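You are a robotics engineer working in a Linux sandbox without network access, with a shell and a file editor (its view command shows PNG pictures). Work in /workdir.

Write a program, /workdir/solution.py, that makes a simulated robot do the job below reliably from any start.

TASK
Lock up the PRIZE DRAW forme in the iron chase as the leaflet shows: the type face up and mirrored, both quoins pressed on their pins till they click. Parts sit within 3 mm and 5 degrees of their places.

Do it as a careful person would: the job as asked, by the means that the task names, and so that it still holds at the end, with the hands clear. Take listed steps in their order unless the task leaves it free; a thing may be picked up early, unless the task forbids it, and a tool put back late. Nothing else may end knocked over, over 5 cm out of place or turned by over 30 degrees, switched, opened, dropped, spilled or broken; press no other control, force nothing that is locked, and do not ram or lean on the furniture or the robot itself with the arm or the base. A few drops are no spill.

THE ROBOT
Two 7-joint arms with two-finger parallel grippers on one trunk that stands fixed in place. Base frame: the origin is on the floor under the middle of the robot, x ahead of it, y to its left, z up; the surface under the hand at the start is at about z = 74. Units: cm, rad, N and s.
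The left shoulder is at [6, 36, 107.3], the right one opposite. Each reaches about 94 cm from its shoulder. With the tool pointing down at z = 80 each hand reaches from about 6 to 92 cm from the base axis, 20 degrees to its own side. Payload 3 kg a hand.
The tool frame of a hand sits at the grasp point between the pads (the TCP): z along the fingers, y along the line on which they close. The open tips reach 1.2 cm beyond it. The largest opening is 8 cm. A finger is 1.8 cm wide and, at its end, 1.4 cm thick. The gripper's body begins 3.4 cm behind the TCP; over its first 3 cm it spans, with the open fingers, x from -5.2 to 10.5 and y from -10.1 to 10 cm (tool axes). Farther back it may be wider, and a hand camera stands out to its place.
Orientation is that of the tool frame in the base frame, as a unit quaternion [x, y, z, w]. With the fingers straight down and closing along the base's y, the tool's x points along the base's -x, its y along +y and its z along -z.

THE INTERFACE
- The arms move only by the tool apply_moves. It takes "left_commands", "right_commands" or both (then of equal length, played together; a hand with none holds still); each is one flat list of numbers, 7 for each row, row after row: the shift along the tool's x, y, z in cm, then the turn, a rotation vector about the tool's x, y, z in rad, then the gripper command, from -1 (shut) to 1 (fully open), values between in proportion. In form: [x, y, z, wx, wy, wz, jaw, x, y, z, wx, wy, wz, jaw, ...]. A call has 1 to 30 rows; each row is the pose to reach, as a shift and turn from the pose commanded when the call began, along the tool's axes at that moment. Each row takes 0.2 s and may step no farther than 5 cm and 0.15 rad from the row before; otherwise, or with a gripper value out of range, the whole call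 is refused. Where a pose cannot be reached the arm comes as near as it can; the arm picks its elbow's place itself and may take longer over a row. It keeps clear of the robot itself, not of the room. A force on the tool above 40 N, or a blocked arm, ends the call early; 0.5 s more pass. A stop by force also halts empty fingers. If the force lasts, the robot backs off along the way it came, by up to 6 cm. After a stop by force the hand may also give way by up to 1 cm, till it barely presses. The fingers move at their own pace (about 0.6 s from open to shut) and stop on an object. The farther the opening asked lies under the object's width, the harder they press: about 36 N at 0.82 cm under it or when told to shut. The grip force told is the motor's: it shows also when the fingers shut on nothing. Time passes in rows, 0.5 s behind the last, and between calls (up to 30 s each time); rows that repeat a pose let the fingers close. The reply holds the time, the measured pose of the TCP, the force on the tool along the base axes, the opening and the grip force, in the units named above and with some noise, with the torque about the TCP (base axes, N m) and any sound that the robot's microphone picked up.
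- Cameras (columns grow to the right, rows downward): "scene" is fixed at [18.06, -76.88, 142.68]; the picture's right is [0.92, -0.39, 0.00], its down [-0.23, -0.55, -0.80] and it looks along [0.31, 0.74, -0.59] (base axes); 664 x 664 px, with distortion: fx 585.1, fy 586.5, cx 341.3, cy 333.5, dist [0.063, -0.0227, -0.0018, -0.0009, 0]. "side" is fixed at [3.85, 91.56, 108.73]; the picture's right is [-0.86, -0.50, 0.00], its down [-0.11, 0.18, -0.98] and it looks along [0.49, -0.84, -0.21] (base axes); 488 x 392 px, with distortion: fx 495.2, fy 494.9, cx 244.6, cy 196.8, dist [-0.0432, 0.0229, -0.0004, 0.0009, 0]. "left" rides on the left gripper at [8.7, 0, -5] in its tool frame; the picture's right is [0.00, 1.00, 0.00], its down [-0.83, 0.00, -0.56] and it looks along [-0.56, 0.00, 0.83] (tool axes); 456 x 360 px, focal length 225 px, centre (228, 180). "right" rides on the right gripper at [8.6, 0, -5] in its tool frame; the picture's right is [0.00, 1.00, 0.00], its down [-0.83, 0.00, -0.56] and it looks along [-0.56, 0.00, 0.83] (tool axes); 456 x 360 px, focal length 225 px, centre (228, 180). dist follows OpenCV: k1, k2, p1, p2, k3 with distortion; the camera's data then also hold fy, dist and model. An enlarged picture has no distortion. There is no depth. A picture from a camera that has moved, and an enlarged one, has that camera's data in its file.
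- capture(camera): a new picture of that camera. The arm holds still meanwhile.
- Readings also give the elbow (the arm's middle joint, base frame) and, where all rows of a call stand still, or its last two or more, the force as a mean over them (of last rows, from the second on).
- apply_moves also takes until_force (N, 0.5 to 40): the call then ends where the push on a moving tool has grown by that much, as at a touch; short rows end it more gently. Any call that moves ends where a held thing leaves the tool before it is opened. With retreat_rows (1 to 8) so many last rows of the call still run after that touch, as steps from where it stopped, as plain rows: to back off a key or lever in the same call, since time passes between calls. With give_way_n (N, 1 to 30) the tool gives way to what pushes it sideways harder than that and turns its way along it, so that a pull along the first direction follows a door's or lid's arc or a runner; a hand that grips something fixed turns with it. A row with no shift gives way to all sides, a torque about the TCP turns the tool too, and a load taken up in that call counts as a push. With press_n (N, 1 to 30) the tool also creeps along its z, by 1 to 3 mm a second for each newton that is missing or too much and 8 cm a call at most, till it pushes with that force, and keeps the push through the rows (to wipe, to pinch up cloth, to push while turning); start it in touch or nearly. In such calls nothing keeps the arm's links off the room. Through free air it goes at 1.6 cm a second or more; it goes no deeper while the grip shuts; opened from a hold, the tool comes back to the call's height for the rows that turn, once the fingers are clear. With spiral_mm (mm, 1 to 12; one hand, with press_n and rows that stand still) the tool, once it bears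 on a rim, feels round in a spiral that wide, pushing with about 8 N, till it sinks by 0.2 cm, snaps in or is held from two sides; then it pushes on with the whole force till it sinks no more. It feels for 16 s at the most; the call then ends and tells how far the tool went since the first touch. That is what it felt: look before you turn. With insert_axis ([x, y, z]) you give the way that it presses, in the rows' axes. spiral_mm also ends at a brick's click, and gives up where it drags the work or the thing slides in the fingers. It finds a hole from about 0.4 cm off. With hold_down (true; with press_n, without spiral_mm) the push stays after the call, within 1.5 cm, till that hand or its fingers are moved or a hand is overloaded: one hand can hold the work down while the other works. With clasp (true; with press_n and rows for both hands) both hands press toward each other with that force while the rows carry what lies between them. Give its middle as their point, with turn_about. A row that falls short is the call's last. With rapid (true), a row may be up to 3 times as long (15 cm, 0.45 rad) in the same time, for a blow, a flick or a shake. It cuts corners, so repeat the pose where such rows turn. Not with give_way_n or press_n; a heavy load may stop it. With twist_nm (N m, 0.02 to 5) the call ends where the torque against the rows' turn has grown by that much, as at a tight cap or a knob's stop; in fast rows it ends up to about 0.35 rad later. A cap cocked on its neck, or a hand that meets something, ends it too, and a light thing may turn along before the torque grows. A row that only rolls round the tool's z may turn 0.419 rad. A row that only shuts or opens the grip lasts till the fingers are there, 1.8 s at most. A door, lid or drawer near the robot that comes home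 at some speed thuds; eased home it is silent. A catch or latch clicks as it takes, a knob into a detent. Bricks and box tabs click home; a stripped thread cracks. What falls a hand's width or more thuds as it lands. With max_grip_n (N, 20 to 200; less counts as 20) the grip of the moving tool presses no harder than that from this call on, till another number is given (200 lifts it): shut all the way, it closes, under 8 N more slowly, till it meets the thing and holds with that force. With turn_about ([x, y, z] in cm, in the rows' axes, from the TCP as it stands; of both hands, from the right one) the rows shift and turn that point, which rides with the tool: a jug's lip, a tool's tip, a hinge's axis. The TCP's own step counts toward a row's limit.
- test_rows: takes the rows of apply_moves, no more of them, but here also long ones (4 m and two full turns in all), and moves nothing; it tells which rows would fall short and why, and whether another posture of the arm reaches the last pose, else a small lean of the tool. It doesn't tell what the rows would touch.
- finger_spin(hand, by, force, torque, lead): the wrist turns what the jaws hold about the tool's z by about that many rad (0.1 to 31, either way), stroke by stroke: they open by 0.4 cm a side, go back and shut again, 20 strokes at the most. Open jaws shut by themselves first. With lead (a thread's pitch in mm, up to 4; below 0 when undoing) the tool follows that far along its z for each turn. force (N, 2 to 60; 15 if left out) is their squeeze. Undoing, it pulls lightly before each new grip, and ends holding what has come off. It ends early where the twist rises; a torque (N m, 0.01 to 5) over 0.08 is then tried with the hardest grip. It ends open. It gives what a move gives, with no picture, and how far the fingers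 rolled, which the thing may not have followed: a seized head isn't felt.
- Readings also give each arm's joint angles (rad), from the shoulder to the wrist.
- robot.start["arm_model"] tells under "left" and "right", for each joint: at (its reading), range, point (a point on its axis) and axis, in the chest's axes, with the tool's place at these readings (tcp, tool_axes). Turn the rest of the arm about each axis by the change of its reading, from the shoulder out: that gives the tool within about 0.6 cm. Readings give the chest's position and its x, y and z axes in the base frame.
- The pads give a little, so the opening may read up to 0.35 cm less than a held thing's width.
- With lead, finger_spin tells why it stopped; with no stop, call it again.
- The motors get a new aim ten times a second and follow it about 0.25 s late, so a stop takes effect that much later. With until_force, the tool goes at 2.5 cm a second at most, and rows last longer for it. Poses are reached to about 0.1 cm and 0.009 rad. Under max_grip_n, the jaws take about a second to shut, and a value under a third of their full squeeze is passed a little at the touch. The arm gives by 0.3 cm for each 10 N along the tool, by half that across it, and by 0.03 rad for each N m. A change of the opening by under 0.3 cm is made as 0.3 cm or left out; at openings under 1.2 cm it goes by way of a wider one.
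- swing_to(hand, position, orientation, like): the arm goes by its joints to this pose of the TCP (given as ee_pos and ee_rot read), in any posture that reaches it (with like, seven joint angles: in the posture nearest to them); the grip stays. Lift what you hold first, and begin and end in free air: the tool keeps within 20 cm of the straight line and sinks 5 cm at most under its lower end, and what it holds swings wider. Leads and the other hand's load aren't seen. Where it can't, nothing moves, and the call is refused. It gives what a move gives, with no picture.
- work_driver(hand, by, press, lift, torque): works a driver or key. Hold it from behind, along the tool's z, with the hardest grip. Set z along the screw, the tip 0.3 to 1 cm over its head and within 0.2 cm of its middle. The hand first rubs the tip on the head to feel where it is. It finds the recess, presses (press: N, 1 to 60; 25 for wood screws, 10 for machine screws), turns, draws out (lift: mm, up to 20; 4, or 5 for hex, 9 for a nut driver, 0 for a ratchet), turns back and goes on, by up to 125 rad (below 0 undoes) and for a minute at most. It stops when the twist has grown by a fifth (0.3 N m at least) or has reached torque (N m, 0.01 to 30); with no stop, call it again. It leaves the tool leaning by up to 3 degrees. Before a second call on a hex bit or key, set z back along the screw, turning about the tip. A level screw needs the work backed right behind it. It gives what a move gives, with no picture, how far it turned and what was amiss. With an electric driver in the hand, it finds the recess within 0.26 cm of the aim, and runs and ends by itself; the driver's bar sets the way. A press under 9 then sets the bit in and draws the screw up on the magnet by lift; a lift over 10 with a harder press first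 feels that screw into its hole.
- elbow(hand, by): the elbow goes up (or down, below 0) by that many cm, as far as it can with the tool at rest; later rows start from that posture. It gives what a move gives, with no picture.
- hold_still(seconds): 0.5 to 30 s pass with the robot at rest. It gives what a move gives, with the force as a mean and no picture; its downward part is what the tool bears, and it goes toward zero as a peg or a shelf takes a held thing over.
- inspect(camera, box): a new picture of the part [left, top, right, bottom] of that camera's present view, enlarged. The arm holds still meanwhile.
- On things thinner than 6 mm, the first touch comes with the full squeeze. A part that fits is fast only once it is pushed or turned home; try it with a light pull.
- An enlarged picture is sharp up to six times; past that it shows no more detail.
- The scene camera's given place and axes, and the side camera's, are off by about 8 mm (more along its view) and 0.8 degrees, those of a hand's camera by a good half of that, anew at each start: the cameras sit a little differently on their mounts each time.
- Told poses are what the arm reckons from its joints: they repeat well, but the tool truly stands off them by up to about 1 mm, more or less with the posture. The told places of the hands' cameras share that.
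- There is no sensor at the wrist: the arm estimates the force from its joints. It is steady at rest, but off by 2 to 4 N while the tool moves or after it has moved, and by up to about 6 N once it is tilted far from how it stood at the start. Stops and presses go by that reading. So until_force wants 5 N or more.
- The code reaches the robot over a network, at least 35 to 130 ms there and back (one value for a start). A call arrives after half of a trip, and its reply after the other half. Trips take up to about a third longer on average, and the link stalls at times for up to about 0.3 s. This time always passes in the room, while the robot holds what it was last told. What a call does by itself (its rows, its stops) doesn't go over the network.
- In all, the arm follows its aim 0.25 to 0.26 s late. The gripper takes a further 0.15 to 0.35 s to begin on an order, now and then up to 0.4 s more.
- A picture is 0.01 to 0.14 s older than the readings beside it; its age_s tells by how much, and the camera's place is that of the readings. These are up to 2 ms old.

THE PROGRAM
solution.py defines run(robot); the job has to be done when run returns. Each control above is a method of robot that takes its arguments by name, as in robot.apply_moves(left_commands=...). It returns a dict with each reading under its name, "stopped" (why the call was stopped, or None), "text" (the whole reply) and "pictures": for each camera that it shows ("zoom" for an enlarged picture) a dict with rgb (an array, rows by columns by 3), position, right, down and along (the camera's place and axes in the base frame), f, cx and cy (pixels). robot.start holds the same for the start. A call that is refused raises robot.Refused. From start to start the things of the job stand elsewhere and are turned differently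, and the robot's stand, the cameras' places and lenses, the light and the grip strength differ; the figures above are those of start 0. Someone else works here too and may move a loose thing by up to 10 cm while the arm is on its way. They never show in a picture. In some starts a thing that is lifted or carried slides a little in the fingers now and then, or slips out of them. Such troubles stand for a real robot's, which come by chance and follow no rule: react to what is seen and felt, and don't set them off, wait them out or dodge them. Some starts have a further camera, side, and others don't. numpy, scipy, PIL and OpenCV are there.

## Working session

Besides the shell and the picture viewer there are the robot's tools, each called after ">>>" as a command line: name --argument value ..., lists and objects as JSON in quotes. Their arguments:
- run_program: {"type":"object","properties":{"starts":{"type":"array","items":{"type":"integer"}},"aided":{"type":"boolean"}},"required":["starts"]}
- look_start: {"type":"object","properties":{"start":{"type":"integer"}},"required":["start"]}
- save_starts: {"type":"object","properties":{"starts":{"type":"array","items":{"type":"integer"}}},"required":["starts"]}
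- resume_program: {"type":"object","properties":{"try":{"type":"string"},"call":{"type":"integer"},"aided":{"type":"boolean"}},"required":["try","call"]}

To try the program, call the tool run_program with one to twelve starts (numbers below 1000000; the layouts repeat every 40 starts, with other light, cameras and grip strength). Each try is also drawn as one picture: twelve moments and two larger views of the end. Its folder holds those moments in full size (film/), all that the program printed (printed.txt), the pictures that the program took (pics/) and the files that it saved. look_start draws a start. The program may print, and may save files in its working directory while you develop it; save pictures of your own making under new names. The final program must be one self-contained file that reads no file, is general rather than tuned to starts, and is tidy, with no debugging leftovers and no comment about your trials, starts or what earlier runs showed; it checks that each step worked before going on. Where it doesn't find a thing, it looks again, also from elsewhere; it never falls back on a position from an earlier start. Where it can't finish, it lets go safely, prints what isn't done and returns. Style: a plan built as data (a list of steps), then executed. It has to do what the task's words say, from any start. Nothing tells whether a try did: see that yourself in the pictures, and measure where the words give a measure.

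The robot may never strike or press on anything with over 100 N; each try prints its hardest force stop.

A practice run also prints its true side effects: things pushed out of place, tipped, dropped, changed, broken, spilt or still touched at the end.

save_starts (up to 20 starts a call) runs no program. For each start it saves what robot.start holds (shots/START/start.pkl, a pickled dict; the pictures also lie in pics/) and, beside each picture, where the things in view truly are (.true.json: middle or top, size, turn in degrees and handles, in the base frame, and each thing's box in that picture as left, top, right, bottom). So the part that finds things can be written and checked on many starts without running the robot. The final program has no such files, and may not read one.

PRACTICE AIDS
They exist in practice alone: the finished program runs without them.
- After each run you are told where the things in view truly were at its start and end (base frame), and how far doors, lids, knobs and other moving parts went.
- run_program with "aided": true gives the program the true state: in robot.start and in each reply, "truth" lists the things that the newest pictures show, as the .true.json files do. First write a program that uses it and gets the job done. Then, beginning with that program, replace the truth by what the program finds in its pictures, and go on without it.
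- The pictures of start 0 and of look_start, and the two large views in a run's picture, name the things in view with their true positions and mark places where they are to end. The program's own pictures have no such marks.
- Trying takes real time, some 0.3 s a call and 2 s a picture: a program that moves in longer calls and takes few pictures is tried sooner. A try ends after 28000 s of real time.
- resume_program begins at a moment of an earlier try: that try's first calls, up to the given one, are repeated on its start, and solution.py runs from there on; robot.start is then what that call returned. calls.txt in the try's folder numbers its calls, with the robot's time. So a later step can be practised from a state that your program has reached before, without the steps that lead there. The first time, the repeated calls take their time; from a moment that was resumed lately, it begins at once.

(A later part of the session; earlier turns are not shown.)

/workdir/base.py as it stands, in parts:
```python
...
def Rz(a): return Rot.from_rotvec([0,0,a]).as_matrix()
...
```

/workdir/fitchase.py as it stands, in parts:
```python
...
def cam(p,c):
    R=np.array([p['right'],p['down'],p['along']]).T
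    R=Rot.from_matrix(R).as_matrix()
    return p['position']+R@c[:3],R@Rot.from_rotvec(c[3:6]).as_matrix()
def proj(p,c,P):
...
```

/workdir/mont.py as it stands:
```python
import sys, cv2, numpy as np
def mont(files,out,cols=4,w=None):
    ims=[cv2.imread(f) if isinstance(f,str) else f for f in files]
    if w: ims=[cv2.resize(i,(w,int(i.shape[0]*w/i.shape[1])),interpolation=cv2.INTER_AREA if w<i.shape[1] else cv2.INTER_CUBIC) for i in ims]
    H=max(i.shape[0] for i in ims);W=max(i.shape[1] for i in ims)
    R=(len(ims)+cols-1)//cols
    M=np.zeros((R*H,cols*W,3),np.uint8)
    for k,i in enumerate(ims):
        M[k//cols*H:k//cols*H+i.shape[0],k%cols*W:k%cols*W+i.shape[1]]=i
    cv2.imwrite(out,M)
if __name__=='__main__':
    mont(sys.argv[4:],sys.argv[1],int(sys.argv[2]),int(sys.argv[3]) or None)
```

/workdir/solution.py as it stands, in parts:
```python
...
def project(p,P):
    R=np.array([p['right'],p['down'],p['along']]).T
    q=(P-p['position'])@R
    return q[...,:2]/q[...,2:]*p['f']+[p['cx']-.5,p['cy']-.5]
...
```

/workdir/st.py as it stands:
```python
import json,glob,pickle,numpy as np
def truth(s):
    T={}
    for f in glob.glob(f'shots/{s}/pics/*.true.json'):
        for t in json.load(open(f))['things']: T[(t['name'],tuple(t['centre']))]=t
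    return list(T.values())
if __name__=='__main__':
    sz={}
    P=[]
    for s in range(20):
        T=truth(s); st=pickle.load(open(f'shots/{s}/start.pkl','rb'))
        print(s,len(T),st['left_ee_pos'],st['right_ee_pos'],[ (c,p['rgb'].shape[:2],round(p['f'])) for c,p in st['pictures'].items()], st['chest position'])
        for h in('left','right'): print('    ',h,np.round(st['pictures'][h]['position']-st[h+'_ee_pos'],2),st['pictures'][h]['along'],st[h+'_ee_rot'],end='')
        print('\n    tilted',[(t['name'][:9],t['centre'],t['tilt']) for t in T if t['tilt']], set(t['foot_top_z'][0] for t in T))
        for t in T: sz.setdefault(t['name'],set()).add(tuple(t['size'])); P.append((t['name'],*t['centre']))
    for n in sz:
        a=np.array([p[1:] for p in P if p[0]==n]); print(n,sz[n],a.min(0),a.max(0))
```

>>> run_program --starts '[1,3,5,7,9,10,11,12,13,14,15,16]'

```text
start 1: the program ran to its end; ended at 27 s after 30 calls; force stops 0; side effects: none; picture: runs/009_start1/film.png
truly, at the start (base frame, cm): letter p block middle [65.2, 19.1, 76.4], turned -179.0 degrees; letter r block middle [44.4, 23.9, 76.4], turned 4.0 degrees; letter i block middle [34.9, 14.3, 76.1], turned -72.0 degrees; letter z block middle [51.4, 44.2, 76.0], turned -58.0 degrees; letter e block middle [41.3, 41.1, 76.4], turned 180.0 degrees; star ornament middle [56.1, 29.7, 76.4], turned -176.0 degrees; letter d block middle [57.1, 22.1, 76.4], turned 104.0 degrees; letter r block middle [47.3, 36.6, 76.4], turned 100.0 degrees; letter a block middle [34.6, 40.0, 76.0], turned 92.0 degrees; letter w block middle [67.6, 31.7, 76.1], turned -45.0 degrees; metal quad middle [67.5, 41.9, 75.7], turned -87.0 degrees; long furniture bar middle [53.2, -15.5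, 76.0], turned 0.0 degrees; long furniture bar middle [53.2, -20.3, 76.0], turned 0.0 degrees; thin reglet middle [55.7, -24.9, 76.0], turned 0.0 degrees; short furniture bar middle [61.6, -30.8, 76.0], turned 100.0 degrees; short furniture bar middle [39.1, -33.8, 76.0], turned 176.0 degrees
truly, at the end (base frame, cm): letter p block middle [65.2, 19.1, 76.4], turned -179.0 degrees; letter r block middle [44.4, 23.9, 76.4], turned 4.0 degrees; letter i block middle [34.9, 14.3, 76.1], turned -72.0 degrees; letter z block middle [51.4, 44.2, 76.0], turned -58.0 degrees; letter e block middle [41.3, 41.1, 76.4], turned 180.0 degrees; star ornament middle [56.1, 29.7, 76.4], turned -176.0 degrees; letter d block middle [57.1, 22.1, 76.4], turned 104.0 degrees; letter r block middle [47.3, 36.6, 76.4], turned 100.0 degrees; letter a block middle [34.6, 40.0, 76.0], turned 92.0 degrees; letter w block middle [67.6, 31.7, 76.1], turned -45.0 degrees; metal quad middle [67.5, 41.9, 75.7], turned -87.0 degrees; long furniture bar middle [53.2, -15.5, 76.0], turned 0.0 degrees; long furniture bar middle [53.2, -20.3, 76.0], turned 0.0 degrees; thin reglet middle [55.7, -24.9, 76.0], turned 0.0 degrees; short furniture bar middle [61.6, -30.8, 76.0], turned 100.0 degrees; short furniture bar middle [39.1, -33.8, 76.0], turned 176.0 degrees
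1.166 [50.15  3.9  77.1 ] 0.0
[26. 11.]

start 3: the program ran to its end; ended at 30 s after 30 calls; force stops 0; side effects: none; picture: runs/009_start3/film.png
truly, at the start (base frame, cm): letter p block middle [70.0, 41.1, 76.4], turned -109.0 degrees; letter r block middle [40.8, 41.5, 76.4], turned 5.0 degrees; letter i block middle [48.3, 41.4, 76.4], turned 44.0 degrees; letter z block middle [53.9, 33.7, 76.4], turned 178.0 degrees; letter e block middle [40.9, 27.9, 76.4], turned -35.0 degrees; star ornament middle [60.1, 31.7, 76.4], turned 94.0 degrees; letter d block middle [70.1, 28.5, 76.4], turned 131.0 degrees; letter r block middle [61.7, 50.4, 76.4], turned 128.0 degrees; letter a block middle [50.1, 48.3, 76.4], turned 58.0 degrees; letter w block middle [60.3, 41.5, 76.4], turned -90.0 degrees; metal quad middle [68.1, 34.5, 76.0], turned -90.0 degrees; long furniture bar middle [58.8, -7.8, 76.0], turned -177.0 degrees; long furniture bar middle [38.8, -1.9, 74.8], turned -91.0 degrees; thin reglet middle [60.7, -14.9, 76.0], turned 0.0 degrees; short furniture bar middle [67.9, -24.7, 76.0], turned 105.0 degrees; short furniture bar middle [53.0, -24.0, 76.0], turned 32.0 degrees
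truly, at the end (base frame, cm): letter p block middle [70.0, 41.1, 76.4], turned -109.0 degrees; letter r block middle [40.8, 41.5, 76.4], turned 5.0 degrees; letter i block middle [48.3, 41.4, 76.4], turned 44.0 degrees; letter z block middle [53.9, 33.7, 76.4], turned 178.0 degrees; letter e block middle [40.9, 27.9, 76.4], turned -35.0 degrees; star ornament middle [60.1, 31.7, 76.4], turned 94.0 degrees; letter d block middle [70.1, 28.5, 76.4], turned 131.0 degrees; letter r block middle [61.7, 50.4, 76.4], turned 128.0 degrees; letter a block middle [50.1, 48.3, 76.4], turned 58.0 degrees; letter w block middle [60.3, 41.5, 76.4], turned -90.0 degrees; metal quad middle [68.1, 34.5, 76.0], turned -90.0 degrees; long furniture bar middle [58.8, -7.8, 76.0], turned -177.0 degrees; long furniture bar middle [38.8, -1.9, 74.8], turned -91.0 degrees; thin reglet middle [60.7, -14.9, 76.0], turned 0.0 degrees; short furniture bar middle [67.9, -24.7, 76.0], turned 105.0 degrees; short furniture bar middle [53.0, -24.0, 76.0], turned 32.0 degrees
1.14 [54.95 14.4  77.1 ] 0.0
!! None short
[27. 11.]

start 5: the program ran to its end; ended at 29 s after 30 calls; force stops 0; side effects: none; picture: runs/009_start5/film.png
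truly, at the start (base frame, cm): letter p block middle [68.1, 31.5, 76.4], turned -90.0 degrees; letter r block middle [44.7, 24.5, 76.4], turned -90.0 degrees; letter i block middle [69.4, 19.9, 76.4], turned 64.0 degrees; letter z block middle [54.0, 43.7, 76.2], turned 155.0 degrees; letter e block middle [61.8, 38.1, 76.4], turned 60.0 degrees; star ornament middle [60.3, 24.5, 76.4], turned -90.0 degrees; letter d block middle [52.9, 30.1, 76.4], turned -104.0 degrees; letter r block middle [73.1, 39.9, 75.9], turned -155.0 degrees; letter a block middle [39.5, 16.6, 76.0], turned 27.0 degrees; letter w block middle [43.0, 30.4, 76.4], turned 98.0 degrees; metal quad middle [51.4, 21.9, 76.0], turned 144.0 degrees; long furniture bar middle [50.9, -16.4, 76.0], turned 4.0 degrees; long furniture bar middle [58.2, -20.3, 76.0], turned 0.0 degrees; thin reglet middle [67.9, -23.4, 76.0], turned -2.0 degrees; short furniture bar middle [61.2, -35.4, 75.9], turned 56.0 degrees; short furniture bar middle [46.8, -31.7, 76.0], turned -64.0 degrees
truly, at the end (base frame, cm): letter p block middle [68.1, 31.5, 76.4], turned -90.0 degrees; letter r block middle [44.7, 24.5, 76.4], turned -90.0 degrees; letter i block middle [69.4, 19.9, 76.4], turned 64.0 degrees; letter z block middle [54.0, 43.7, 76.2], turned 155.0 degrees; letter e block middle [61.8, 38.1, 76.4], turned 60.0 degrees; star ornament middle [60.3, 24.5, 76.4], turned -90.0 degrees; letter d block middle [52.9, 30.1, 76.4], turned -104.0 degrees; letter r block middle [73.1, 39.9, 75.9], turned -155.0 degrees; letter a block middle [39.5, 16.6, 76.0], turned 27.0 degrees; letter w block middle [43.0, 30.4, 76.4], turned 98.0 degrees; metal quad middle [51.4, 21.9, 76.0], turned 144.0 degrees;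 long furniture bar middle [50.9, -16.4, 76.0], turned 4.0 degrees; long furniture bar middle [58.2, -20.3, 76.0], turned 0.0 degrees; thin reglet middle [67.9, -23.4, 76.0], turned -2.0 degrees; short furniture bar middle [61.2, -35.4, 75.9], turned 56.0 degrees; short furniture bar middle [46.8, -31.7, 76.0], turned -64.0 degrees
1.193 [54.95  4.2  77.1 ] 0.0
[27. 10.]

start 7: the program ran to its end; ended at 29 s after 30 calls; force stops 0; side effects: none; picture: runs/009_start7/film.png
truly, at the start (base frame, cm): letter p block middle [63.1, 31.5, 76.4], turned -90.0 degrees; letter r block middle [41.5, 24.3, 76.4], turned -23.0 degrees; letter i block middle [54.5, 33.0, 76.4], turned 99.0 degrees; letter z block middle [55.2, 41.0, 76.4], turned -44.0 degrees; letter e block middle [37.7, 40.3, 76.4], turned -54.0 degrees; star ornament middle [48.7, 22.3, 76.4], turned 34.0 degrees; letter d block middle [45.4, 33.2, 76.4], turned 78.0 degrees; letter r block middle [63.1, 38.5, 76.4], turned -90.0 degrees; letter a block middle [47.8, 44.2, 76.0], turned 55.0 degrees; letter w block middle [62.7, 23.8, 76.4], turned -74.0 degrees; metal quad middle [67.0, 44.2, 75.3], turned 68.0 degrees; long furniture bar middle [53.2, -15.5, 76.0], turned 0.0 degrees; long furniture bar middle [53.2, -20.3, 76.0], turned 0.0 degrees; thin reglet middle [55.7, -24.9, 76.0], turned 0.0 degrees; short furniture bar middle [57.6, -33.3, 76.0], turned -173.0 degrees; short furniture bar middle [39.0, -28.4, 76.0], turned -122.0 degrees
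truly, at the end (base frame, cm): letter p block middle [63.1, 31.5, 76.4], turned -90.0 degrees; letter r block middle [41.5, 24.3, 76.4], turned -23.0 degrees; letter i block middle [54.5, 33.0, 76.4], turned 99.0 degrees; letter z block middle [55.2, 41.0, 76.4], turned -44.0 degrees; letter e block middle [37.7, 40.3, 76.4], turned -54.0 degrees; star ornament middle [48.7, 22.3, 76.4], turned 34.0 degrees; letter d block middle [45.4, 33.2, 76.4], turned 78.0 degrees; letter r block middle [63.1, 38.5, 76.4], turned -90.0 degrees; letter a block middle [47.8, 44.2, 76.0], turned 55.0 degrees; letter w block middle [62.7, 23.8, 76.4], turned -74.0 degrees; metal quad middle [67.0, 44.2, 75.3], turned 68.0 degrees; long furniture bar middle [53.2, -15.5, 76.0], turned 0.0 degrees; long furniture bar middle [53.2, -20.3, 76.0], turned 0.0 degrees; thin reglet middle [55.7, -24.9, 76.0], turned 0.0 degrees; short furniture bar middle [57.6, -33.3, 76.0], turned -173.0 degrees; short furniture bar middle [39.0, -28.4, 76.0], turned -122.0 degrees
1.056 [50.   3.6 77.1] 0.0
[28. 10.]

start 9: the program ran to its end; ended at 28 s after 30 calls; force stops 0; side effects: none; picture: runs/009_start9/film.png
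truly, at the start (base frame, cm): letter p block middle [67.3, 38.8, 76.4], turned 0.0 degrees; letter r block middle [44.4, 19.0, 75.8], turned 179.0 degrees; letter i block middle [58.1, 21.2, 76.4], turned 71.0 degrees; letter z block middle [76.2, 37.4, 76.4], turned -136.0 degrees; letter e block middle [50.1, 33.9, 76.4], turned -18.0 degrees; star ornament middle [47.7, 26.5, 76.4], turned 99.0 degrees; letter d block middle [65.9, 21.2, 76.4], turned -178.0 degrees; letter r block middle [76.1, 16.0, 76.4], turned -167.0 degrees; letter a block middle [53.1, 44.0, 76.1], turned -161.0 degrees; letter w block middle [63.4, 30.3, 76.4], turned -43.0 degrees; metal quad middle [74.7, 23.2, 76.0], turned 37.0 degrees; long furniture bar middle [56.4, -15.2, 76.0], turned -173.0 degrees; long furniture bar middle [63.2, -20.3, 76.0], turned 0.0 degrees; thin reglet middle [65.7, -24.9, 76.0], turned 0.0 degrees; short furniture bar middle [77.2, -31.6, 75.9], turned 92.0 degrees; short furniture bar middle [52.9, -33.2, 76.0], turned 156.0 degrees
truly, at the end (base frame, cm): letter p block middle [67.3, 38.8, 76.4], turned 0.0 degrees; letter r block middle [44.4, 19.0, 75.8], turned 179.0 degrees; letter i block middle [58.1, 21.2, 76.4], turned 71.0 degrees; letter z block middle [76.2, 37.4, 76.4], turned -136.0 degrees; letter e block middle [50.1, 33.9, 76.4], turned -18.0 degrees; star ornament middle [47.7, 26.5, 76.4], turned 99.0 degrees; letter d block middle [65.9, 21.2, 76.4], turned -178.0 degrees; letter r block middle [76.1, 16.0, 76.4], turned -167.0 degrees; letter a block middle [53.1, 44.0, 76.1], turned -161.0 degrees; letter w block middle [63.4, 30.3, 76.4], turned -43.0 degrees; metal quad middle [74.7, 23.2, 76.0], turned 37.0 degrees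; long furniture bar middle [56.4, -15.2, 76.0], turned -173.0 degrees; long furniture bar middle [63.2, -20.3, 76.0], turned 0.0 degrees; thin reglet middle [65.7, -24.9, 76.0], turned 0.0 degrees; short furniture bar middle [77.2, -31.6, 75.9], turned 92.0 degrees; short furniture bar middle [52.9, -33.2, 76.0], turned 156.0 degrees
1.032 [59.9   3.75 77.1 ] 0.0
!! None short
[26. 11.]

start 10: the program ran to its end; ended at 29 s after 30 calls; force stops 0; side effects: none; picture: runs/009_start10/film.png
truly, at the start (base frame, cm): letter p block middle [73.1, 41.5, 76.4], turned -90.0 degrees; letter r block middle [45.1, 39.1, 76.2], turned -59.0 degrees; letter i block middle [75.6, 34.8, 76.4], turned 134.0 degrees; letter z block middle [62.7, 54.1, 76.0], turned -136.0 degrees; letter e block middle [44.0, 21.5, 75.7], turned -170.0 degrees; star ornament middle [67.5, 33.7, 76.4], turned 5.0 degrees; letter d block middle [57.3, 43.8, 76.4], turned 3.0 degrees; letter r block middle [71.4, 51.1, 76.4], turned -54.0 degrees; letter a block middle [46.8, 52.9, 76.4], turned -120.0 degrees; letter w block middle [65.3, 41.5, 76.4], turned -90.0 degrees; metal quad middle [75.3, 28.5, 76.0], turned -123.0 degrees; long furniture bar middle [60.7, -4.3, 76.0], turned -169.0 degrees; long furniture bar middle [63.2, -10.3, 76.0], turned 0.0 degrees; thin reglet middle [44.0, 1.0, 74.6], turned -90.0 degrees; short furniture bar middle [75.3, -24.5, 76.0], turned 120.0 degrees; short furniture bar middle [59.2, -20.8, 76.0], turned -3.0 degrees
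truly, at the end (base frame, cm): letter p block middle [73.1, 41.5, 76.4], turned -90.0 degrees; letter r block middle [45.1, 39.1, 76.2], turned -59.0 degrees; letter i block middle [75.6, 34.8, 76.4], turned 134.0 degrees; letter z block middle [62.7, 54.1, 76.0], turned -136.0 degrees; letter e block middle [44.0, 21.5, 75.7], turned -170.0 degrees; star ornament middle [67.5, 33.7, 76.4], turned 5.0 degrees; letter d block middle [57.3, 43.8, 76.4], turned 3.0 degrees; letter r block middle [71.4, 51.1, 76.4], turned -54.0 degrees; letter a block middle [46.8, 52.9, 76.4], turned -120.0 degrees; letter w block middle [65.3, 41.5, 76.4], turned -90.0 degrees; metal quad middle [75.3, 28.5, 76.0], turned -123.0 degrees; long furniture bar middle [60.7, -4.3, 76.0], turned -169.0 degrees; long furniture bar middle [63.2, -10.3, 76.0], turned 0.0 degrees; thin reglet middle [44.0, 1.0, 74.6], turned -90.0 degrees; short furniture bar middle [75.3, -24.5, 76.0], turned 120.0 degrees; short furniture bar middle [59.2, -20.8, 76.0], turned -3.0 degrees
0.975 [60.05 13.65 77.1 ] 0.0
!! None short
[26. 11.]

start 11: the program ran to its end; ended at 29 s after 30 calls; force stops 0; side effects: none; picture: runs/009_start11/film.png
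truly, at the start (base frame, cm): letter p block middle [67.6, 29.7, 76.1], turned 68.0 degrees; letter r block middle [56.2, 35.3, 76.4], turned -137.0 degrees; letter i block middle [63.2, 45.8, 74.9], turned 160.0 degrees; letter z block middle [55.4, 42.2, 76.4], turned -130.0 degrees; letter e block middle [34.6, 17.5, 76.0], turned -140.0 degrees; star ornament middle [56.0, 23.3, 76.4], turned 44.0 degrees; letter d block middle [46.2, 34.7, 76.4], turned 0.0 degrees; letter r block middle [39.3, 35.0, 76.4], turned -47.0 degrees; letter a block middle [48.1, 44.2, 75.9], turned -92.0 degrees; letter w block middle [46.8, 22.5, 76.4], turned 80.0 degrees; metal quad middle [63.1, 24.5, 76.0], turned -90.0 degrees; long furniture bar middle [37.2, -7.0, 76.0], turned -93.0 degrees; long furniture bar middle [56.3, -20.2, 76.0], turned 9.0 degrees; thin reglet middle [54.3, -13.9, 76.0], turned 179.0 degrees; short furniture bar middle [57.8, -33.8, 76.0], turned -2.0 degrees; short furniture bar middle [40.2, -30.0, 76.0], turned -77.0 degrees
truly, at the end (base frame, cm): letter p block middle [67.6, 29.7, 76.1], turned 68.0 degrees; letter r block middle [56.2, 35.3, 76.4], turned -137.0 degrees; letter i block middle [63.2, 45.8, 74.9], turned 160.0 degrees; letter z block middle [55.4, 42.2, 76.4], turned -130.0 degrees; letter e block middle [34.6, 17.5, 76.0], turned -140.0 degrees; star ornament middle [56.0, 23.3, 76.4], turned 44.0 degrees; letter d block middle [46.2, 34.7, 76.4], turned 0.0 degrees; letter r block middle [39.3, 35.0, 76.4], turned -47.0 degrees; letter a block middle [48.1, 44.2, 75.9], turned -92.0 degrees; letter w block middle [46.8, 22.5, 76.4], turned 80.0 degrees; metal quad middle [63.1, 24.5, 76.0], turned -90.0 degrees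; long furniture bar middle [37.2, -7.0, 76.0], turned -93.0 degrees; long furniture bar middle [56.3, -20.2, 76.0], turned 9.0 degrees; thin reglet middle [54.3, -13.9, 76.0], turned 179.0 degrees; short furniture bar middle [57.8, -33.8, 76.0], turned -2.0 degrees; short furniture bar middle [40.2, -30.0, 76.0], turned -77.0 degrees
1.155 [49.55  4.35 77.1 ] 0.0
[29. 12.]

start 12: the program ran to its end; ended at 27 s after 30 calls; force stops 0; side effects: none; picture: runs/009_start12/film.png
truly, at the start (base frame, cm): letter p block middle [78.8, 35.4, 76.4], turned 99.0 degrees; letter r block middle [56.1, 33.2, 76.4], turned 92.0 degrees; letter i block middle [47.8, 34.9, 74.9], turned -177.0 degrees; letter z block middle [66.9, 39.1, 76.4], turned -79.0 degrees; letter e block middle [50.8, 17.4, 76.4], turned 83.0 degrees; star ornament middle [79.6, 25.6, 76.4], turned -165.0 degrees; letter d block middle [62.5, 31.5, 76.4], turned -90.0 degrees; letter r block middle [78.2, 43.8, 76.1], turned 54.0 degrees; letter a block middle [59.2, 38.7, 76.4], turned 93.0 degrees; letter w block middle [70.3, 31.5, 76.4], turned -90.0 degrees; metal quad middle [51.2, 23.6, 76.0], turned 119.0 degrees; long furniture bar middle [68.2, -15.5, 76.0], turned 0.0 degrees; long furniture bar middle [68.2, -20.3, 76.0], turned 0.0 degrees; thin reglet middle [70.7, -24.9, 76.0], turned 0.0 degrees; short furniture bar middle [84.0, -32.6, 75.0], turned -6.0 degrees; short furniture bar middle [55.1, -36.4, 74.8], turned 91.0 degrees
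truly, at the end (base frame, cm): letter p block middle [78.8, 35.4, 76.4], turned 99.0 degrees; letter r block middle [56.1, 33.2, 76.4], turned 92.0 degrees; letter i block middle [47.8, 34.9, 74.9], turned -177.0 degrees; letter z block middle [66.9, 39.1, 76.4], turned -79.0 degrees; letter e block middle [50.8, 17.4, 76.4], turned 83.0 degrees; star ornament middle [79.6, 25.6, 76.4], turned -165.0 degrees; letter d block middle [62.5, 31.5, 76.4], turned -90.0 degrees; letter r block middle [78.2, 43.8, 76.1], turned 54.0 degrees; letter a block middle [59.2, 38.7, 76.4], turned 93.0 degrees; letter w block middle [70.3, 31.5, 76.4], turned -90.0 degrees; metal quad middle [51.2, 23.6, 76.0], turned 119.0 degrees; long furniture bar middle [68.2, -15.5, 76.0], turned 0.0 degrees; long furniture bar middle [68.2, -20.3, 76.0], turned 0.0 degrees; thin reglet middle [70.7, -24.9, 76.0], turned 0.0 degrees; short furniture bar middle [84.0, -32.6, 75.0], turned -6.0 degrees; short furniture bar middle [55.1, -36.4, 74.8], turned 91.0 degrees
1.063 [64.4  3.3 77.1] 0.0
!! None short
[27. 10.]

start 13: the program ran to its end; ended at 30 s after 30 calls; force stops 0; side effects: none; picture: runs/009_start13/film.png
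truly, at the start (base frame, cm): letter p block middle [63.4, 21.4, 76.4], turned 87.0 degrees; letter r block middle [77.2, 29.1, 76.4], turned 88.0 degrees; letter i block middle [63.1, 38.9, 76.4], turned -163.0 degrees; letter z block middle [68.5, 43.8, 76.1], turned 154.0 degrees; letter e block middle [56.4, 32.1, 76.4], turned 77.0 degrees; star ornament middle [70.3, 24.5, 76.4], turned -90.0 degrees; letter d block middle [64.0, 27.6, 76.4], turned -5.0 degrees; letter r block middle [79.3, 40.8, 76.4], turned -67.0 degrees; letter a block middle [49.9, 37.1, 76.1], turned 91.0 degrees; letter w block middle [70.3, 31.5, 76.4], turned -90.0 degrees; metal quad middle [56.4, 25.1, 76.0], turned -29.0 degrees; long furniture bar middle [68.2, -15.5, 76.0], turned 0.0 degrees; long furniture bar middle [68.2, -20.3, 76.0], turned 0.0 degrees; thin reglet middle [72.1, -27.2, 76.0], turned -164.0 degrees; short furniture bar middle [76.8, -36.3, 75.5], turned 77.0 degrees; short furniture bar middle [56.0, -35.4, 75.9], turned 52.0 degrees
truly, at the end (base frame, cm): letter p block middle [63.4, 21.4, 76.4], turned 87.0 degrees; letter r block middle [77.2, 29.1, 76.4], turned 88.0 degrees; letter i block middle [63.1, 38.9, 76.4], turned -163.0 degrees; letter z block middle [68.5, 43.8, 76.1], turned 154.0 degrees; letter e block middle [56.4, 32.1, 76.4], turned 77.0 degrees; star ornament middle [70.3, 24.5, 76.4], turned -90.0 degrees; letter d block middle [64.0, 27.6, 76.4], turned -5.0 degrees; letter r block middle [79.3, 40.8, 76.4], turned -67.0 degrees; letter a block middle [49.9, 37.1, 76.1], turned 91.0 degrees; letter w block middle [70.3, 31.5, 76.4], turned -90.0 degrees; metal quad middle [56.4, 25.1, 76.0], turned -29.0 degrees; long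 furniture bar middle [68.2, -15.5, 76.0], turned 0.0 degrees; long furniture bar middle [68.2, -20.3, 76.0], turned 0.0 degrees; thin reglet middle [72.1, -27.2, 76.0], turned -164.0 degrees; short furniture bar middle [76.8, -36.3, 75.5], turned 77.0 degrees; short furniture bar middle [56.0, -35.4, 75.9], turned 52.0 degrees
1.007 [64.7   4.05 77.1 ] 0.0
!! None short
[29. 10.]

start 14: the program ran to its end; ended at 28 s after 30 calls; force stops 0; side effects: none; picture: runs/009_start14/film.png
truly, at the start (base frame, cm): letter p block middle [76.6, 46.7, 76.4], turned -120.0 degrees; letter r block middle [43.1, 28.4, 75.6], turned -12.0 degrees; letter i block middle [53.8, 35.9, 76.4], turned -55.0 degrees; letter z block middle [71.7, 32.6, 76.4], turned -91.0 degrees; letter e block middle [46.0, 42.6, 76.4], turned 85.0 degrees; star ornament middle [65.3, 34.5, 76.4], turned -90.0 degrees; letter d block middle [57.5, 41.5, 76.4], turned -90.0 degrees; letter r block middle [74.5, 54.5, 75.8], turned 100.0 degrees; letter a block middle [49.7, 48.5, 76.4], turned -90.0 degrees; letter w block middle [58.2, 52.4, 76.4], turned 172.0 degrees; metal quad middle [43.1, 18.5, 75.1], turned 0.0 degrees; long furniture bar middle [63.2, -5.5, 76.0], turned 0.0 degrees; long furniture bar middle [63.2, -10.3, 76.0], turned 0.0 degrees; thin reglet middle [65.7, -14.9, 76.0], turned 0.0 degrees; short furniture bar middle [71.5, -20.6, 76.0], turned -91.0 degrees; short furniture bar middle [51.6, -24.0, 76.0], turned 29.0 degrees
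truly, at the end (base frame, cm): letter p block middle [76.6, 46.7, 76.4], turned -120.0 degrees; letter r block middle [43.1, 28.4, 75.6], turned -12.0 degrees; letter i block middle [53.8, 35.9, 76.4], turned -55.0 degrees; letter z block middle [71.7, 32.6, 76.4], turned -91.0 degrees; letter e block middle [46.0, 42.6, 76.4], turned 85.0 degrees; star ornament middle [65.3, 34.5, 76.4], turned -90.0 degrees; letter d block middle [57.5, 41.5, 76.4], turned -90.0 degrees; letter r block middle [74.5, 54.5, 75.8], turned 100.0 degrees; letter a block middle [49.7, 48.5, 76.4], turned -90.0 degrees; letter w block middle [58.2, 52.4, 76.4], turned 172.0 degrees; metal quad middle [43.1, 18.5, 75.1], turned 0.0 degrees; long furniture bar middle [63.2, -5.5, 76.0], turned 0.0 degrees; long furniture bar middle [63.2, -10.3, 76.0], turned 0.0 degrees; thin reglet middle [65.7, -14.9, 76.0], turned 0.0 degrees; short furniture bar middle [71.5, -20.6, 76.0], turned -91.0 degrees; short furniture bar middle [51.6, -24.0, 76.0], turned 29.0 degrees
1.019 [59.75 14.1  77.1 ] 0.0
!! None short
[24. 11.]

start 15: the program ran to its end; ended at 28 s after 30 calls; force stops 0; side effects: none; picture: runs/009_start15/film.png
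truly, at the start (base frame, cm): letter p block middle [81.4, 35.4, 76.4], turned 169.0 degrees; letter r block middle [59.7, 29.5, 76.4], turned -90.0 degrees; letter i block middle [57.1, 21.2, 76.4], turned 8.0 degrees; letter z block middle [68.3, 29.5, 76.4], turned -34.0 degrees; letter e block middle [61.7, 34.5, 76.4], turned 104.0 degrees; star ornament middle [75.3, 29.5, 76.4], turned -90.0 degrees; letter d block middle [70.7, 37.8, 76.4], turned 67.0 degrees; letter r block middle [83.1, 43.5, 76.4], turned -90.0 degrees; letter a block middle [59.7, 43.5, 76.4], turned -90.0 degrees; letter w block middle [68.0, 45.6, 76.4], turned -23.0 degrees; metal quad middle [82.3, 22.8, 76.0], turned -178.0 degrees; long furniture bar middle [73.2, -10.5, 76.0], turned 0.0 degrees; long furniture bar middle [77.9, -31.8, 74.8], turned 0.0 degrees; thin reglet middle [75.7, -19.9, 76.0], turned 0.0 degrees; short furniture bar middle [68.1, -25.3, 76.0], turned 76.0 degrees; short furniture bar middle [57.3, -20.3, 76.0], turned 163.0 degrees
truly, at the end (base frame, cm): letter p block middle [81.4, 35.4, 76.4], turned 169.0 degrees; letter r block middle [59.7, 29.5, 76.4], turned -90.0 degrees; letter i block middle [57.1, 21.2, 76.4], turned 8.0 degrees; letter z block middle [68.3, 29.5, 76.4], turned -34.0 degrees; letter e block middle [61.7, 34.5, 76.4], turned 104.0 degrees; star ornament middle [75.3, 29.5, 76.4], turned -90.0 degrees; letter d block middle [70.7, 37.8, 76.4], turned 67.0 degrees; letter r block middle [83.1, 43.5, 76.4], turned -90.0 degrees; letter a block middle [59.7, 43.5, 76.4], turned -90.0 degrees; letter w block middle [68.0, 45.6, 76.4], turned -23.0 degrees; metal quad middle [82.3, 22.8, 76.0], turned -178.0 degrees; long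 furniture bar middle [73.2, -10.5, 76.0], turned 0.0 degrees; long furniture bar middle [77.9, -31.8, 74.8], turned 0.0 degrees; thin reglet middle [75.7, -19.9, 76.0], turned 0.0 degrees; short furniture bar middle [68.1, -25.3, 76.0], turned 76.0 degrees; short furniture bar middle [57.3, -20.3, 76.0], turned 163.0 degrees
1.013 [69.8   8.85 77.1 ] 0.0
!! None short
!! None short
[27. 10.]

start 16: the program ran to its end; ended at 28 s after 30 calls; force stops 0; side effects: none; picture: runs/009_start16/film.png
truly, at the start (base frame, cm): letter p block middle [72.5, 36.1, 76.4], turned 117.0 degrees; letter r block middle [44.7, 27.2, 76.1], turned 135.0 degrees; letter i block middle [44.8, 16.7, 76.1], turned 106.0 degrees; letter z block middle [62.9, 40.0, 76.4], turned 24.0 degrees; letter e block middle [74.9, 46.1, 75.3], turned 80.0 degrees; star ornament middle [52.5, 29.8, 76.4], turned 25.0 degrees; letter d block middle [56.5, 40.2, 76.4], turned -145.0 degrees; letter r block middle [74.9, 12.4, 76.4], turned -167.0 degrees; letter a block middle [44.7, 36.0, 76.1], turned 29.0 degrees; letter w block middle [62.1, 32.4, 76.4], turned -167.0 degrees; metal quad middle [67.2, 24.3, 76.0], turned 99.0 degrees; long furniture bar middle [61.9, -14.8, 76.0], turned -169.0 degrees; long furniture bar middle [70.4, -21.0, 76.0], turned 178.0 degrees; thin reglet middle [65.7, -24.9, 76.0], turned 0.0 degrees; short furniture bar middle [70.0, -32.5, 76.0], turned -135.0 degrees; short furniture bar middle [54.4, -30.0, 76.0], turned -90.0 degrees
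truly, at the end (base frame, cm): letter p block middle [72.5, 36.1, 76.4], turned 117.0 degrees; letter r block middle [44.7, 27.2, 76.1], turned 135.0 degrees; letter i block middle [44.8, 16.7, 76.1], turned 106.0 degrees; letter z block middle [62.9, 40.0, 76.4], turned 24.0 degrees; letter e block middle [74.9, 46.1, 75.3], turned 80.0 degrees; star ornament middle [52.5, 29.8, 76.4], turned 25.0 degrees; letter d block middle [56.5, 40.2, 76.4], turned -145.0 degrees; letter r block middle [74.9, 12.4, 76.4], turned -167.0 degrees; letter a block middle [44.7, 36.0, 76.1], turned 29.0 degrees; letter w block middle [62.1, 32.4, 76.4], turned -167.0 degrees; metal quad middle [67.2, 24.3, 76.0], turned 99.0 degrees; long furniture bar middle [61.9, -14.8, 76.0], turned -169.0 degrees; long furniture bar middle [70.4, -21.0, 76.0], turned 178.0 degrees; thin reglet middle [65.7, -24.9, 76.0], turned 0.0 degrees; short furniture bar middle [70.0, -32.5, 76.0], turned -135.0 degrees; short furniture bar middle [54.4, -30.0, 76.0], turned -90.0 degrees
1.104 [60.05  3.75 77.1 ] 0.0
!! None short
[26. 11.]
```

```bash
cd /workdir; cp solution.py collect1.py
```

```text
(no output)
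```

```bash
cd /workdir
python3 - <<'E'
import pickle,cv2,numpy as np
from collect1 import project
from mont import mont
ims=[]
for s in [1,3,5,7,9,10,11,12,13,14,15,16]:
    D=pickle.load(open(f'runs/009_start{s}/D.pkl','rb'))
    c=np.array(open(f'runs/009_start{s}/printed.txt').readline().split('[')[1].split(']')[0].split(),float)
    X,Y=np.meshgrid(np.arange(27,-21,-.16),np.arange(48,-48,-.16),indexing='ij')
    P=np.stack([X+c[0],Y+c[1],0*X+75.6],-1);out=np.zeros(X.shape+(3,),np.uint8);best=np.full(X.shape,1e9)
    for d in D:
        if d['tag']!='sur':continue
        p=d['pic'];uv=project(p,P).astype(np.float32)
        ok=(uv>=0).all(2)&(uv<[455,359]).all(2)&((uv[...,1]-p['cy'])/p['f']<.3)
        cost=np.linalg.norm((P-p['position'])[...,:2],axis=2)+(100 if p['f']<300 else 0)
        m=ok&(cost<best);out[m]=cv2.remap(p['rgb'],uv,None,cv2.INTER_LINEAR)[m];best[m]=cost[m]
    out=out[...,::-1].copy();cv2.putText(out,str(s),(5,20),0,.7,(255,255,255),2);ims.append(out)
mont(ims,'v/m.png',3)
E
```

```text
(no output)
```

View /workdir/v/m.png

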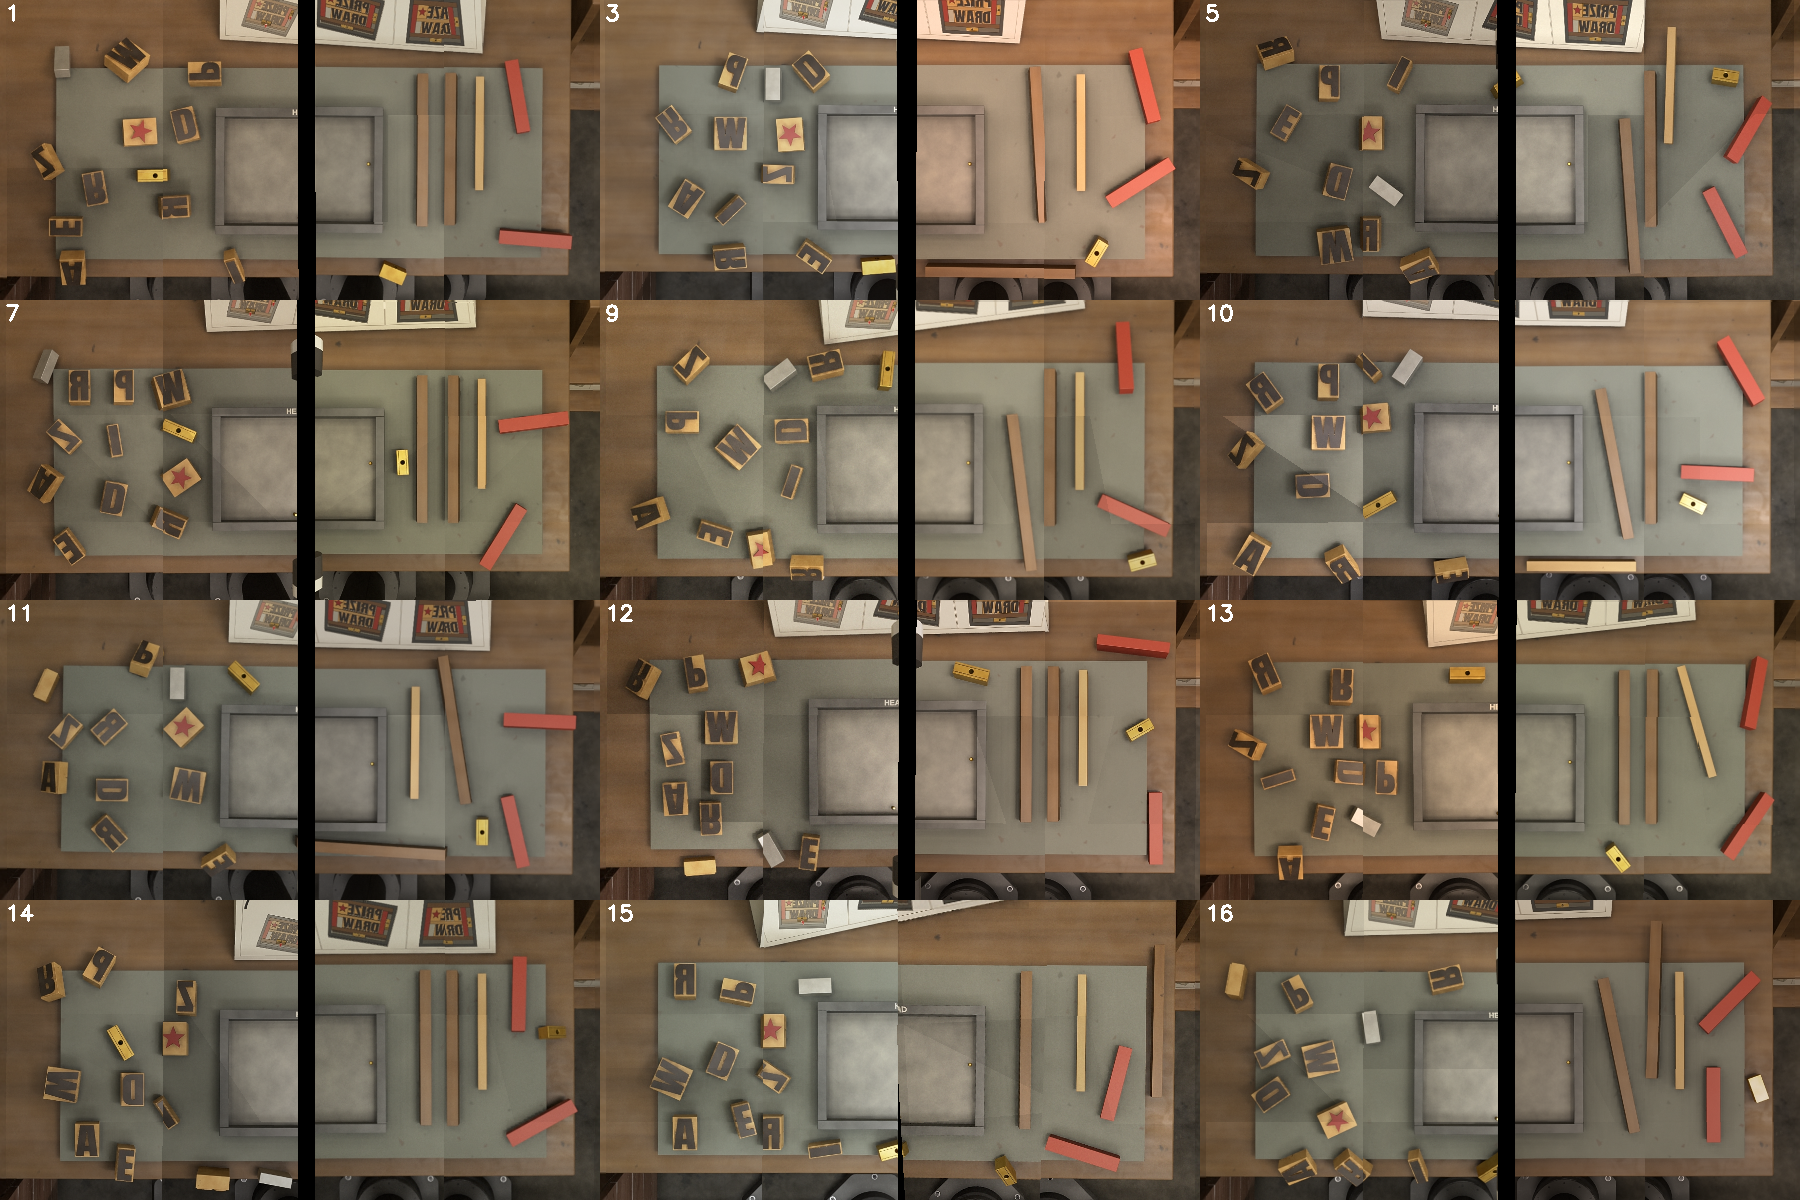

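```bash
cd /workdir; cat > glyphs.py <<'E'
import pickle,cv2,numpy as np
from base import *
from collect1 import project
from st import truth
from mont import mont
D=[d for d in pickle.load(open('runs/005_start0/D.pkl','rb')) if 'letter' in d['tag'] or 'star' in d['tag']]
T=truth(0);ims=[];out={}
for d in D:
    p=d['pic'];t=min(T,key=lambda t:np.linalg.norm((t['centre']-p['position'])[:2]))
    if t['tilt']:continue
    c=np.array(t['centre']);c[2]=77.33;a=np.radians(t['yaw']);w=t['size'][0];l=5.08;s=.01
    for it in range(4):
        x,y=np.meshgrid((np.arange(640)-319.5)*s,-(np.arange(640)-319.5)*s)
        I=cv2.remap(p['rgb'].astype(np.float32),project(p,np.stack([x,y,0*x],-1)@Rz(a).T+c).astype(np.float32),None,cv2.INTER_CUBIC)
        g=cv2.GaussianBlur(I[...,0]+I[...,1]*.5-I[...,2],(0,0),1.5)
        def edge(G,half,other,sg):
            r=[]
            for f in(-.5,.5):
                j=int(320+f*other/s);pr=np.gradient(G[j-25:j+25].mean(0))*-sg
                k0=int(320+sg*half/s);n=50 if it==0 else 10;k=k0-n+pr[k0-n:k0+n].argmax();r.append((k-319.5+.5*(pr[k-1]-pr[k+1])/(pr[k-1]-2*pr[k]+pr[k+1]))*s)
            return np.array(r)
        L_,R_=edge(g,w/2,l/2,-1),edge(g,w/2,l/2,1);T_,B_=edge(g.T,l/2,w/2,-1),edge(g.T,l/2,w/2,1)
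        w=(R_-L_).mean();l=(B_-T_).mean()
        c=c+Rz(a)@[(R_+L_).mean()/2,-(T_+B_).mean()/2,0];a+=np.diff(R_+L_)[0]/2/(l/2)
    k=5.08/l
    name=t['name'].split()[1].upper() if 'letter' in t['name'] else 'star'
    G=cv2.GaussianBlur(I,(0,0),1.5)
    m=(G[...,0]-G[...,2]<38) if name!='star' else (G[...,0]/G[...,1]>1.65)
    m&=(abs(x)<w/2-.07)&(abs(y)<l/2-.07)
    cs,_=cv2.findContours(m.astype(np.uint8),cv2.RETR_CCOMP,cv2.CHAIN_APPROX_NONE)
    cs=[cv2.approxPolyDP(q,3.0,True) for q in cs if cv2.contourArea(q)>500]
    V=I.clip(0,255).astype(np.uint8)[...,::-1].copy();cv2.polylines(V,cs,True,(0,255,0),1);ims.append(V)
    kk=k*(p['position'][2]-77.53)/(p['position'][2]-77.33)
    out[name]=[np.round((q[:,0]-319.5)*[1,-1]*kk).astype(int).ravel().tolist() for q in cs]
    print(name,round(w*k,3),round(l,3),out[name])
mont(ims,'v/m.png',5,360)
E
python3 glyphs.py
```

```text
P 3.004 5.211 [[-83, 141, -104, 122, -116, 104, -130, 60, -132, -10, -116, -69, -93, -97, -73, -109, -36, -117, 9, -118, 14, -122, 15, -133, 23, -139, 25, -245, 131, -245, 130, 153, -22, 156, -55, 151], [6, 74, 14, 70, 14, 53, 21, 43, 23, 1, 21, -12, 15, -14, 11, -27, -4, -31, -12, -29, -22, -14, -26, 33, -17, 63, -5, 72], [-141, 245, -141, 175, 141, 174, 141, 245]]
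I 1.522 5.982 [[-58, 157, -59, -234, -57, -238, 56, -238, 59, -124, 58, 155, 32, 159], [-69, 245, -69, 174, 69, 174, 69, 245]]
Z 3.141 4.67 [[-133, 160, -136, 73, -6, -222, -4, -240, -23, -244, 130, -244, -4, 62, 2, 68, 120, 71, 119, 158], [-147, 244, -147, 182, 147, 182, 147, 244]]
E 2.801 5.005 [[-5, 231, -7, 144, 92, 139, 92, 135, 76, 130, 81, 125, 102, 124, 105, 97, 101, 48, -2, 46, -3, -38, 40, -45, 66, -44, 75, -50, 100, -53, 104, -108, 103, -147, 99, -151, -15, -152, -16, -238, -12, -242, 131, -243, 131, 231], [-131, 244, -131, -244, -38, -244, -35, 244]]
star 4.204 4.928 [[-51, 205, -118, 98, -201, 108, -201, 58, -164, 12, -201, -64, -201, -98, -98, -57, -6, -143, -14, -15, 100, 46, -25, 78]]
D 3.331 5.031 [[-158, 232, -158, -222, -107, -231, 66, -238, 89, 228, 44, 235, -105, 241], [-76, 157, -43, 153, -55, -119, -61, -132, -85, -139, -58, -146, -61, -151, -99, -145, -110, -135, -112, -123, -101, 131, -95, 147], [111, 245, 89, -245, 158, -245, 158, 245]]
R 3.248 5.142 [[-94, -146, -82, -158, -83, -165, -74, -174, -74, -166, -63, -171, -53, -169, -51, -177, -56, -182, -52, -192, -48, -181, -37, -180, -27, -187, -23, -183, -19, -188, -6, -185, -11, -192, -8, -195, -3, -191, 1, -194, 0, -197, 66, -193, 73, -200, 86, -193, 153, -194, 153, -142, -35, -142], [-141, 244, -143, 203, -137, 162, -127, 141, -95, 118, -121, 99, -134, 68, -134, -121, -19, -120, -17, -70, -12, -69, -17, -56, -10, -44, -17, -21, -17, 5, -11, 14, -15, 13, -18, 45, -1, 69, 20, 78, 25, 59, 27, -120, 142, -122, 146, 25, 144, 243, 18, 244, 23, 237, 24, 173, 20, 168, -5, 168, -24, 190, -27, 210, -21, 223, -28, 228, -25, 231, -16, 228, -11, 237, 8, 244, -16, 244, -22, 239, -23, 244]]
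A 3.686 5.072 [[-175, -245, -123, -245, -122, -241, -76, -228, -67, -232, -64, -226, -52, -223, -40, -225, -42, -231, -33, -240, -16, -240, -9, -245, -4, -240, 10, -245, 34, -241, 44, -245, 54, -239, 64, -242, 66, -236, 71, -241, 75, -234, 84, -238, 87, -226, 83, -224, 98, -212, 126, -198, 142, -201, 137, -194, 146, -190, 152, -177, 163, -177, 171, -183, 168, -189, 161, -184, 162, -190, 175, -191, 175, -155, -175, -153], [-117, 245, -163, -132, -51, -134, -47, -130, -41, -91, -30, -77, -27, -65, -16, -60, 15, -59, 36, -64, 47, -133, 162, -133, 156, -57, 117, 245], [6, 181, 12, 164, 20, 100, 24, 15, -8, 15, -13, 19, -12, 71, -16, 78, -11, 81, -11, 101, -4, 111, -3, 158]]
W 4.673 5.405 [[-216, 120, -168, -244, -18, -244, -5, -175, 7, -189, 6, -212, 12, -220, 14, -244, 167, -244, 212, 89, 213, 121, 111, 120, 98, 10, 94, 5, 92, 12, 88, 11, 76, -58, 69, -50, 49, 119, -50, 121, -57, 86, -70, -42, -78, -48, -77, -58, -86, -69, -93, -47, -111, 120], [-225, 244, -225, 139, 225, 139, 225, 244]]/workdir/glyphs.py:28: RuntimeWarning: invalid value encountered in divide
  m=(G[...,0]-G[...,2]<38) if name!='star' else (G[...,0]/G[...,1]>1.65)
```

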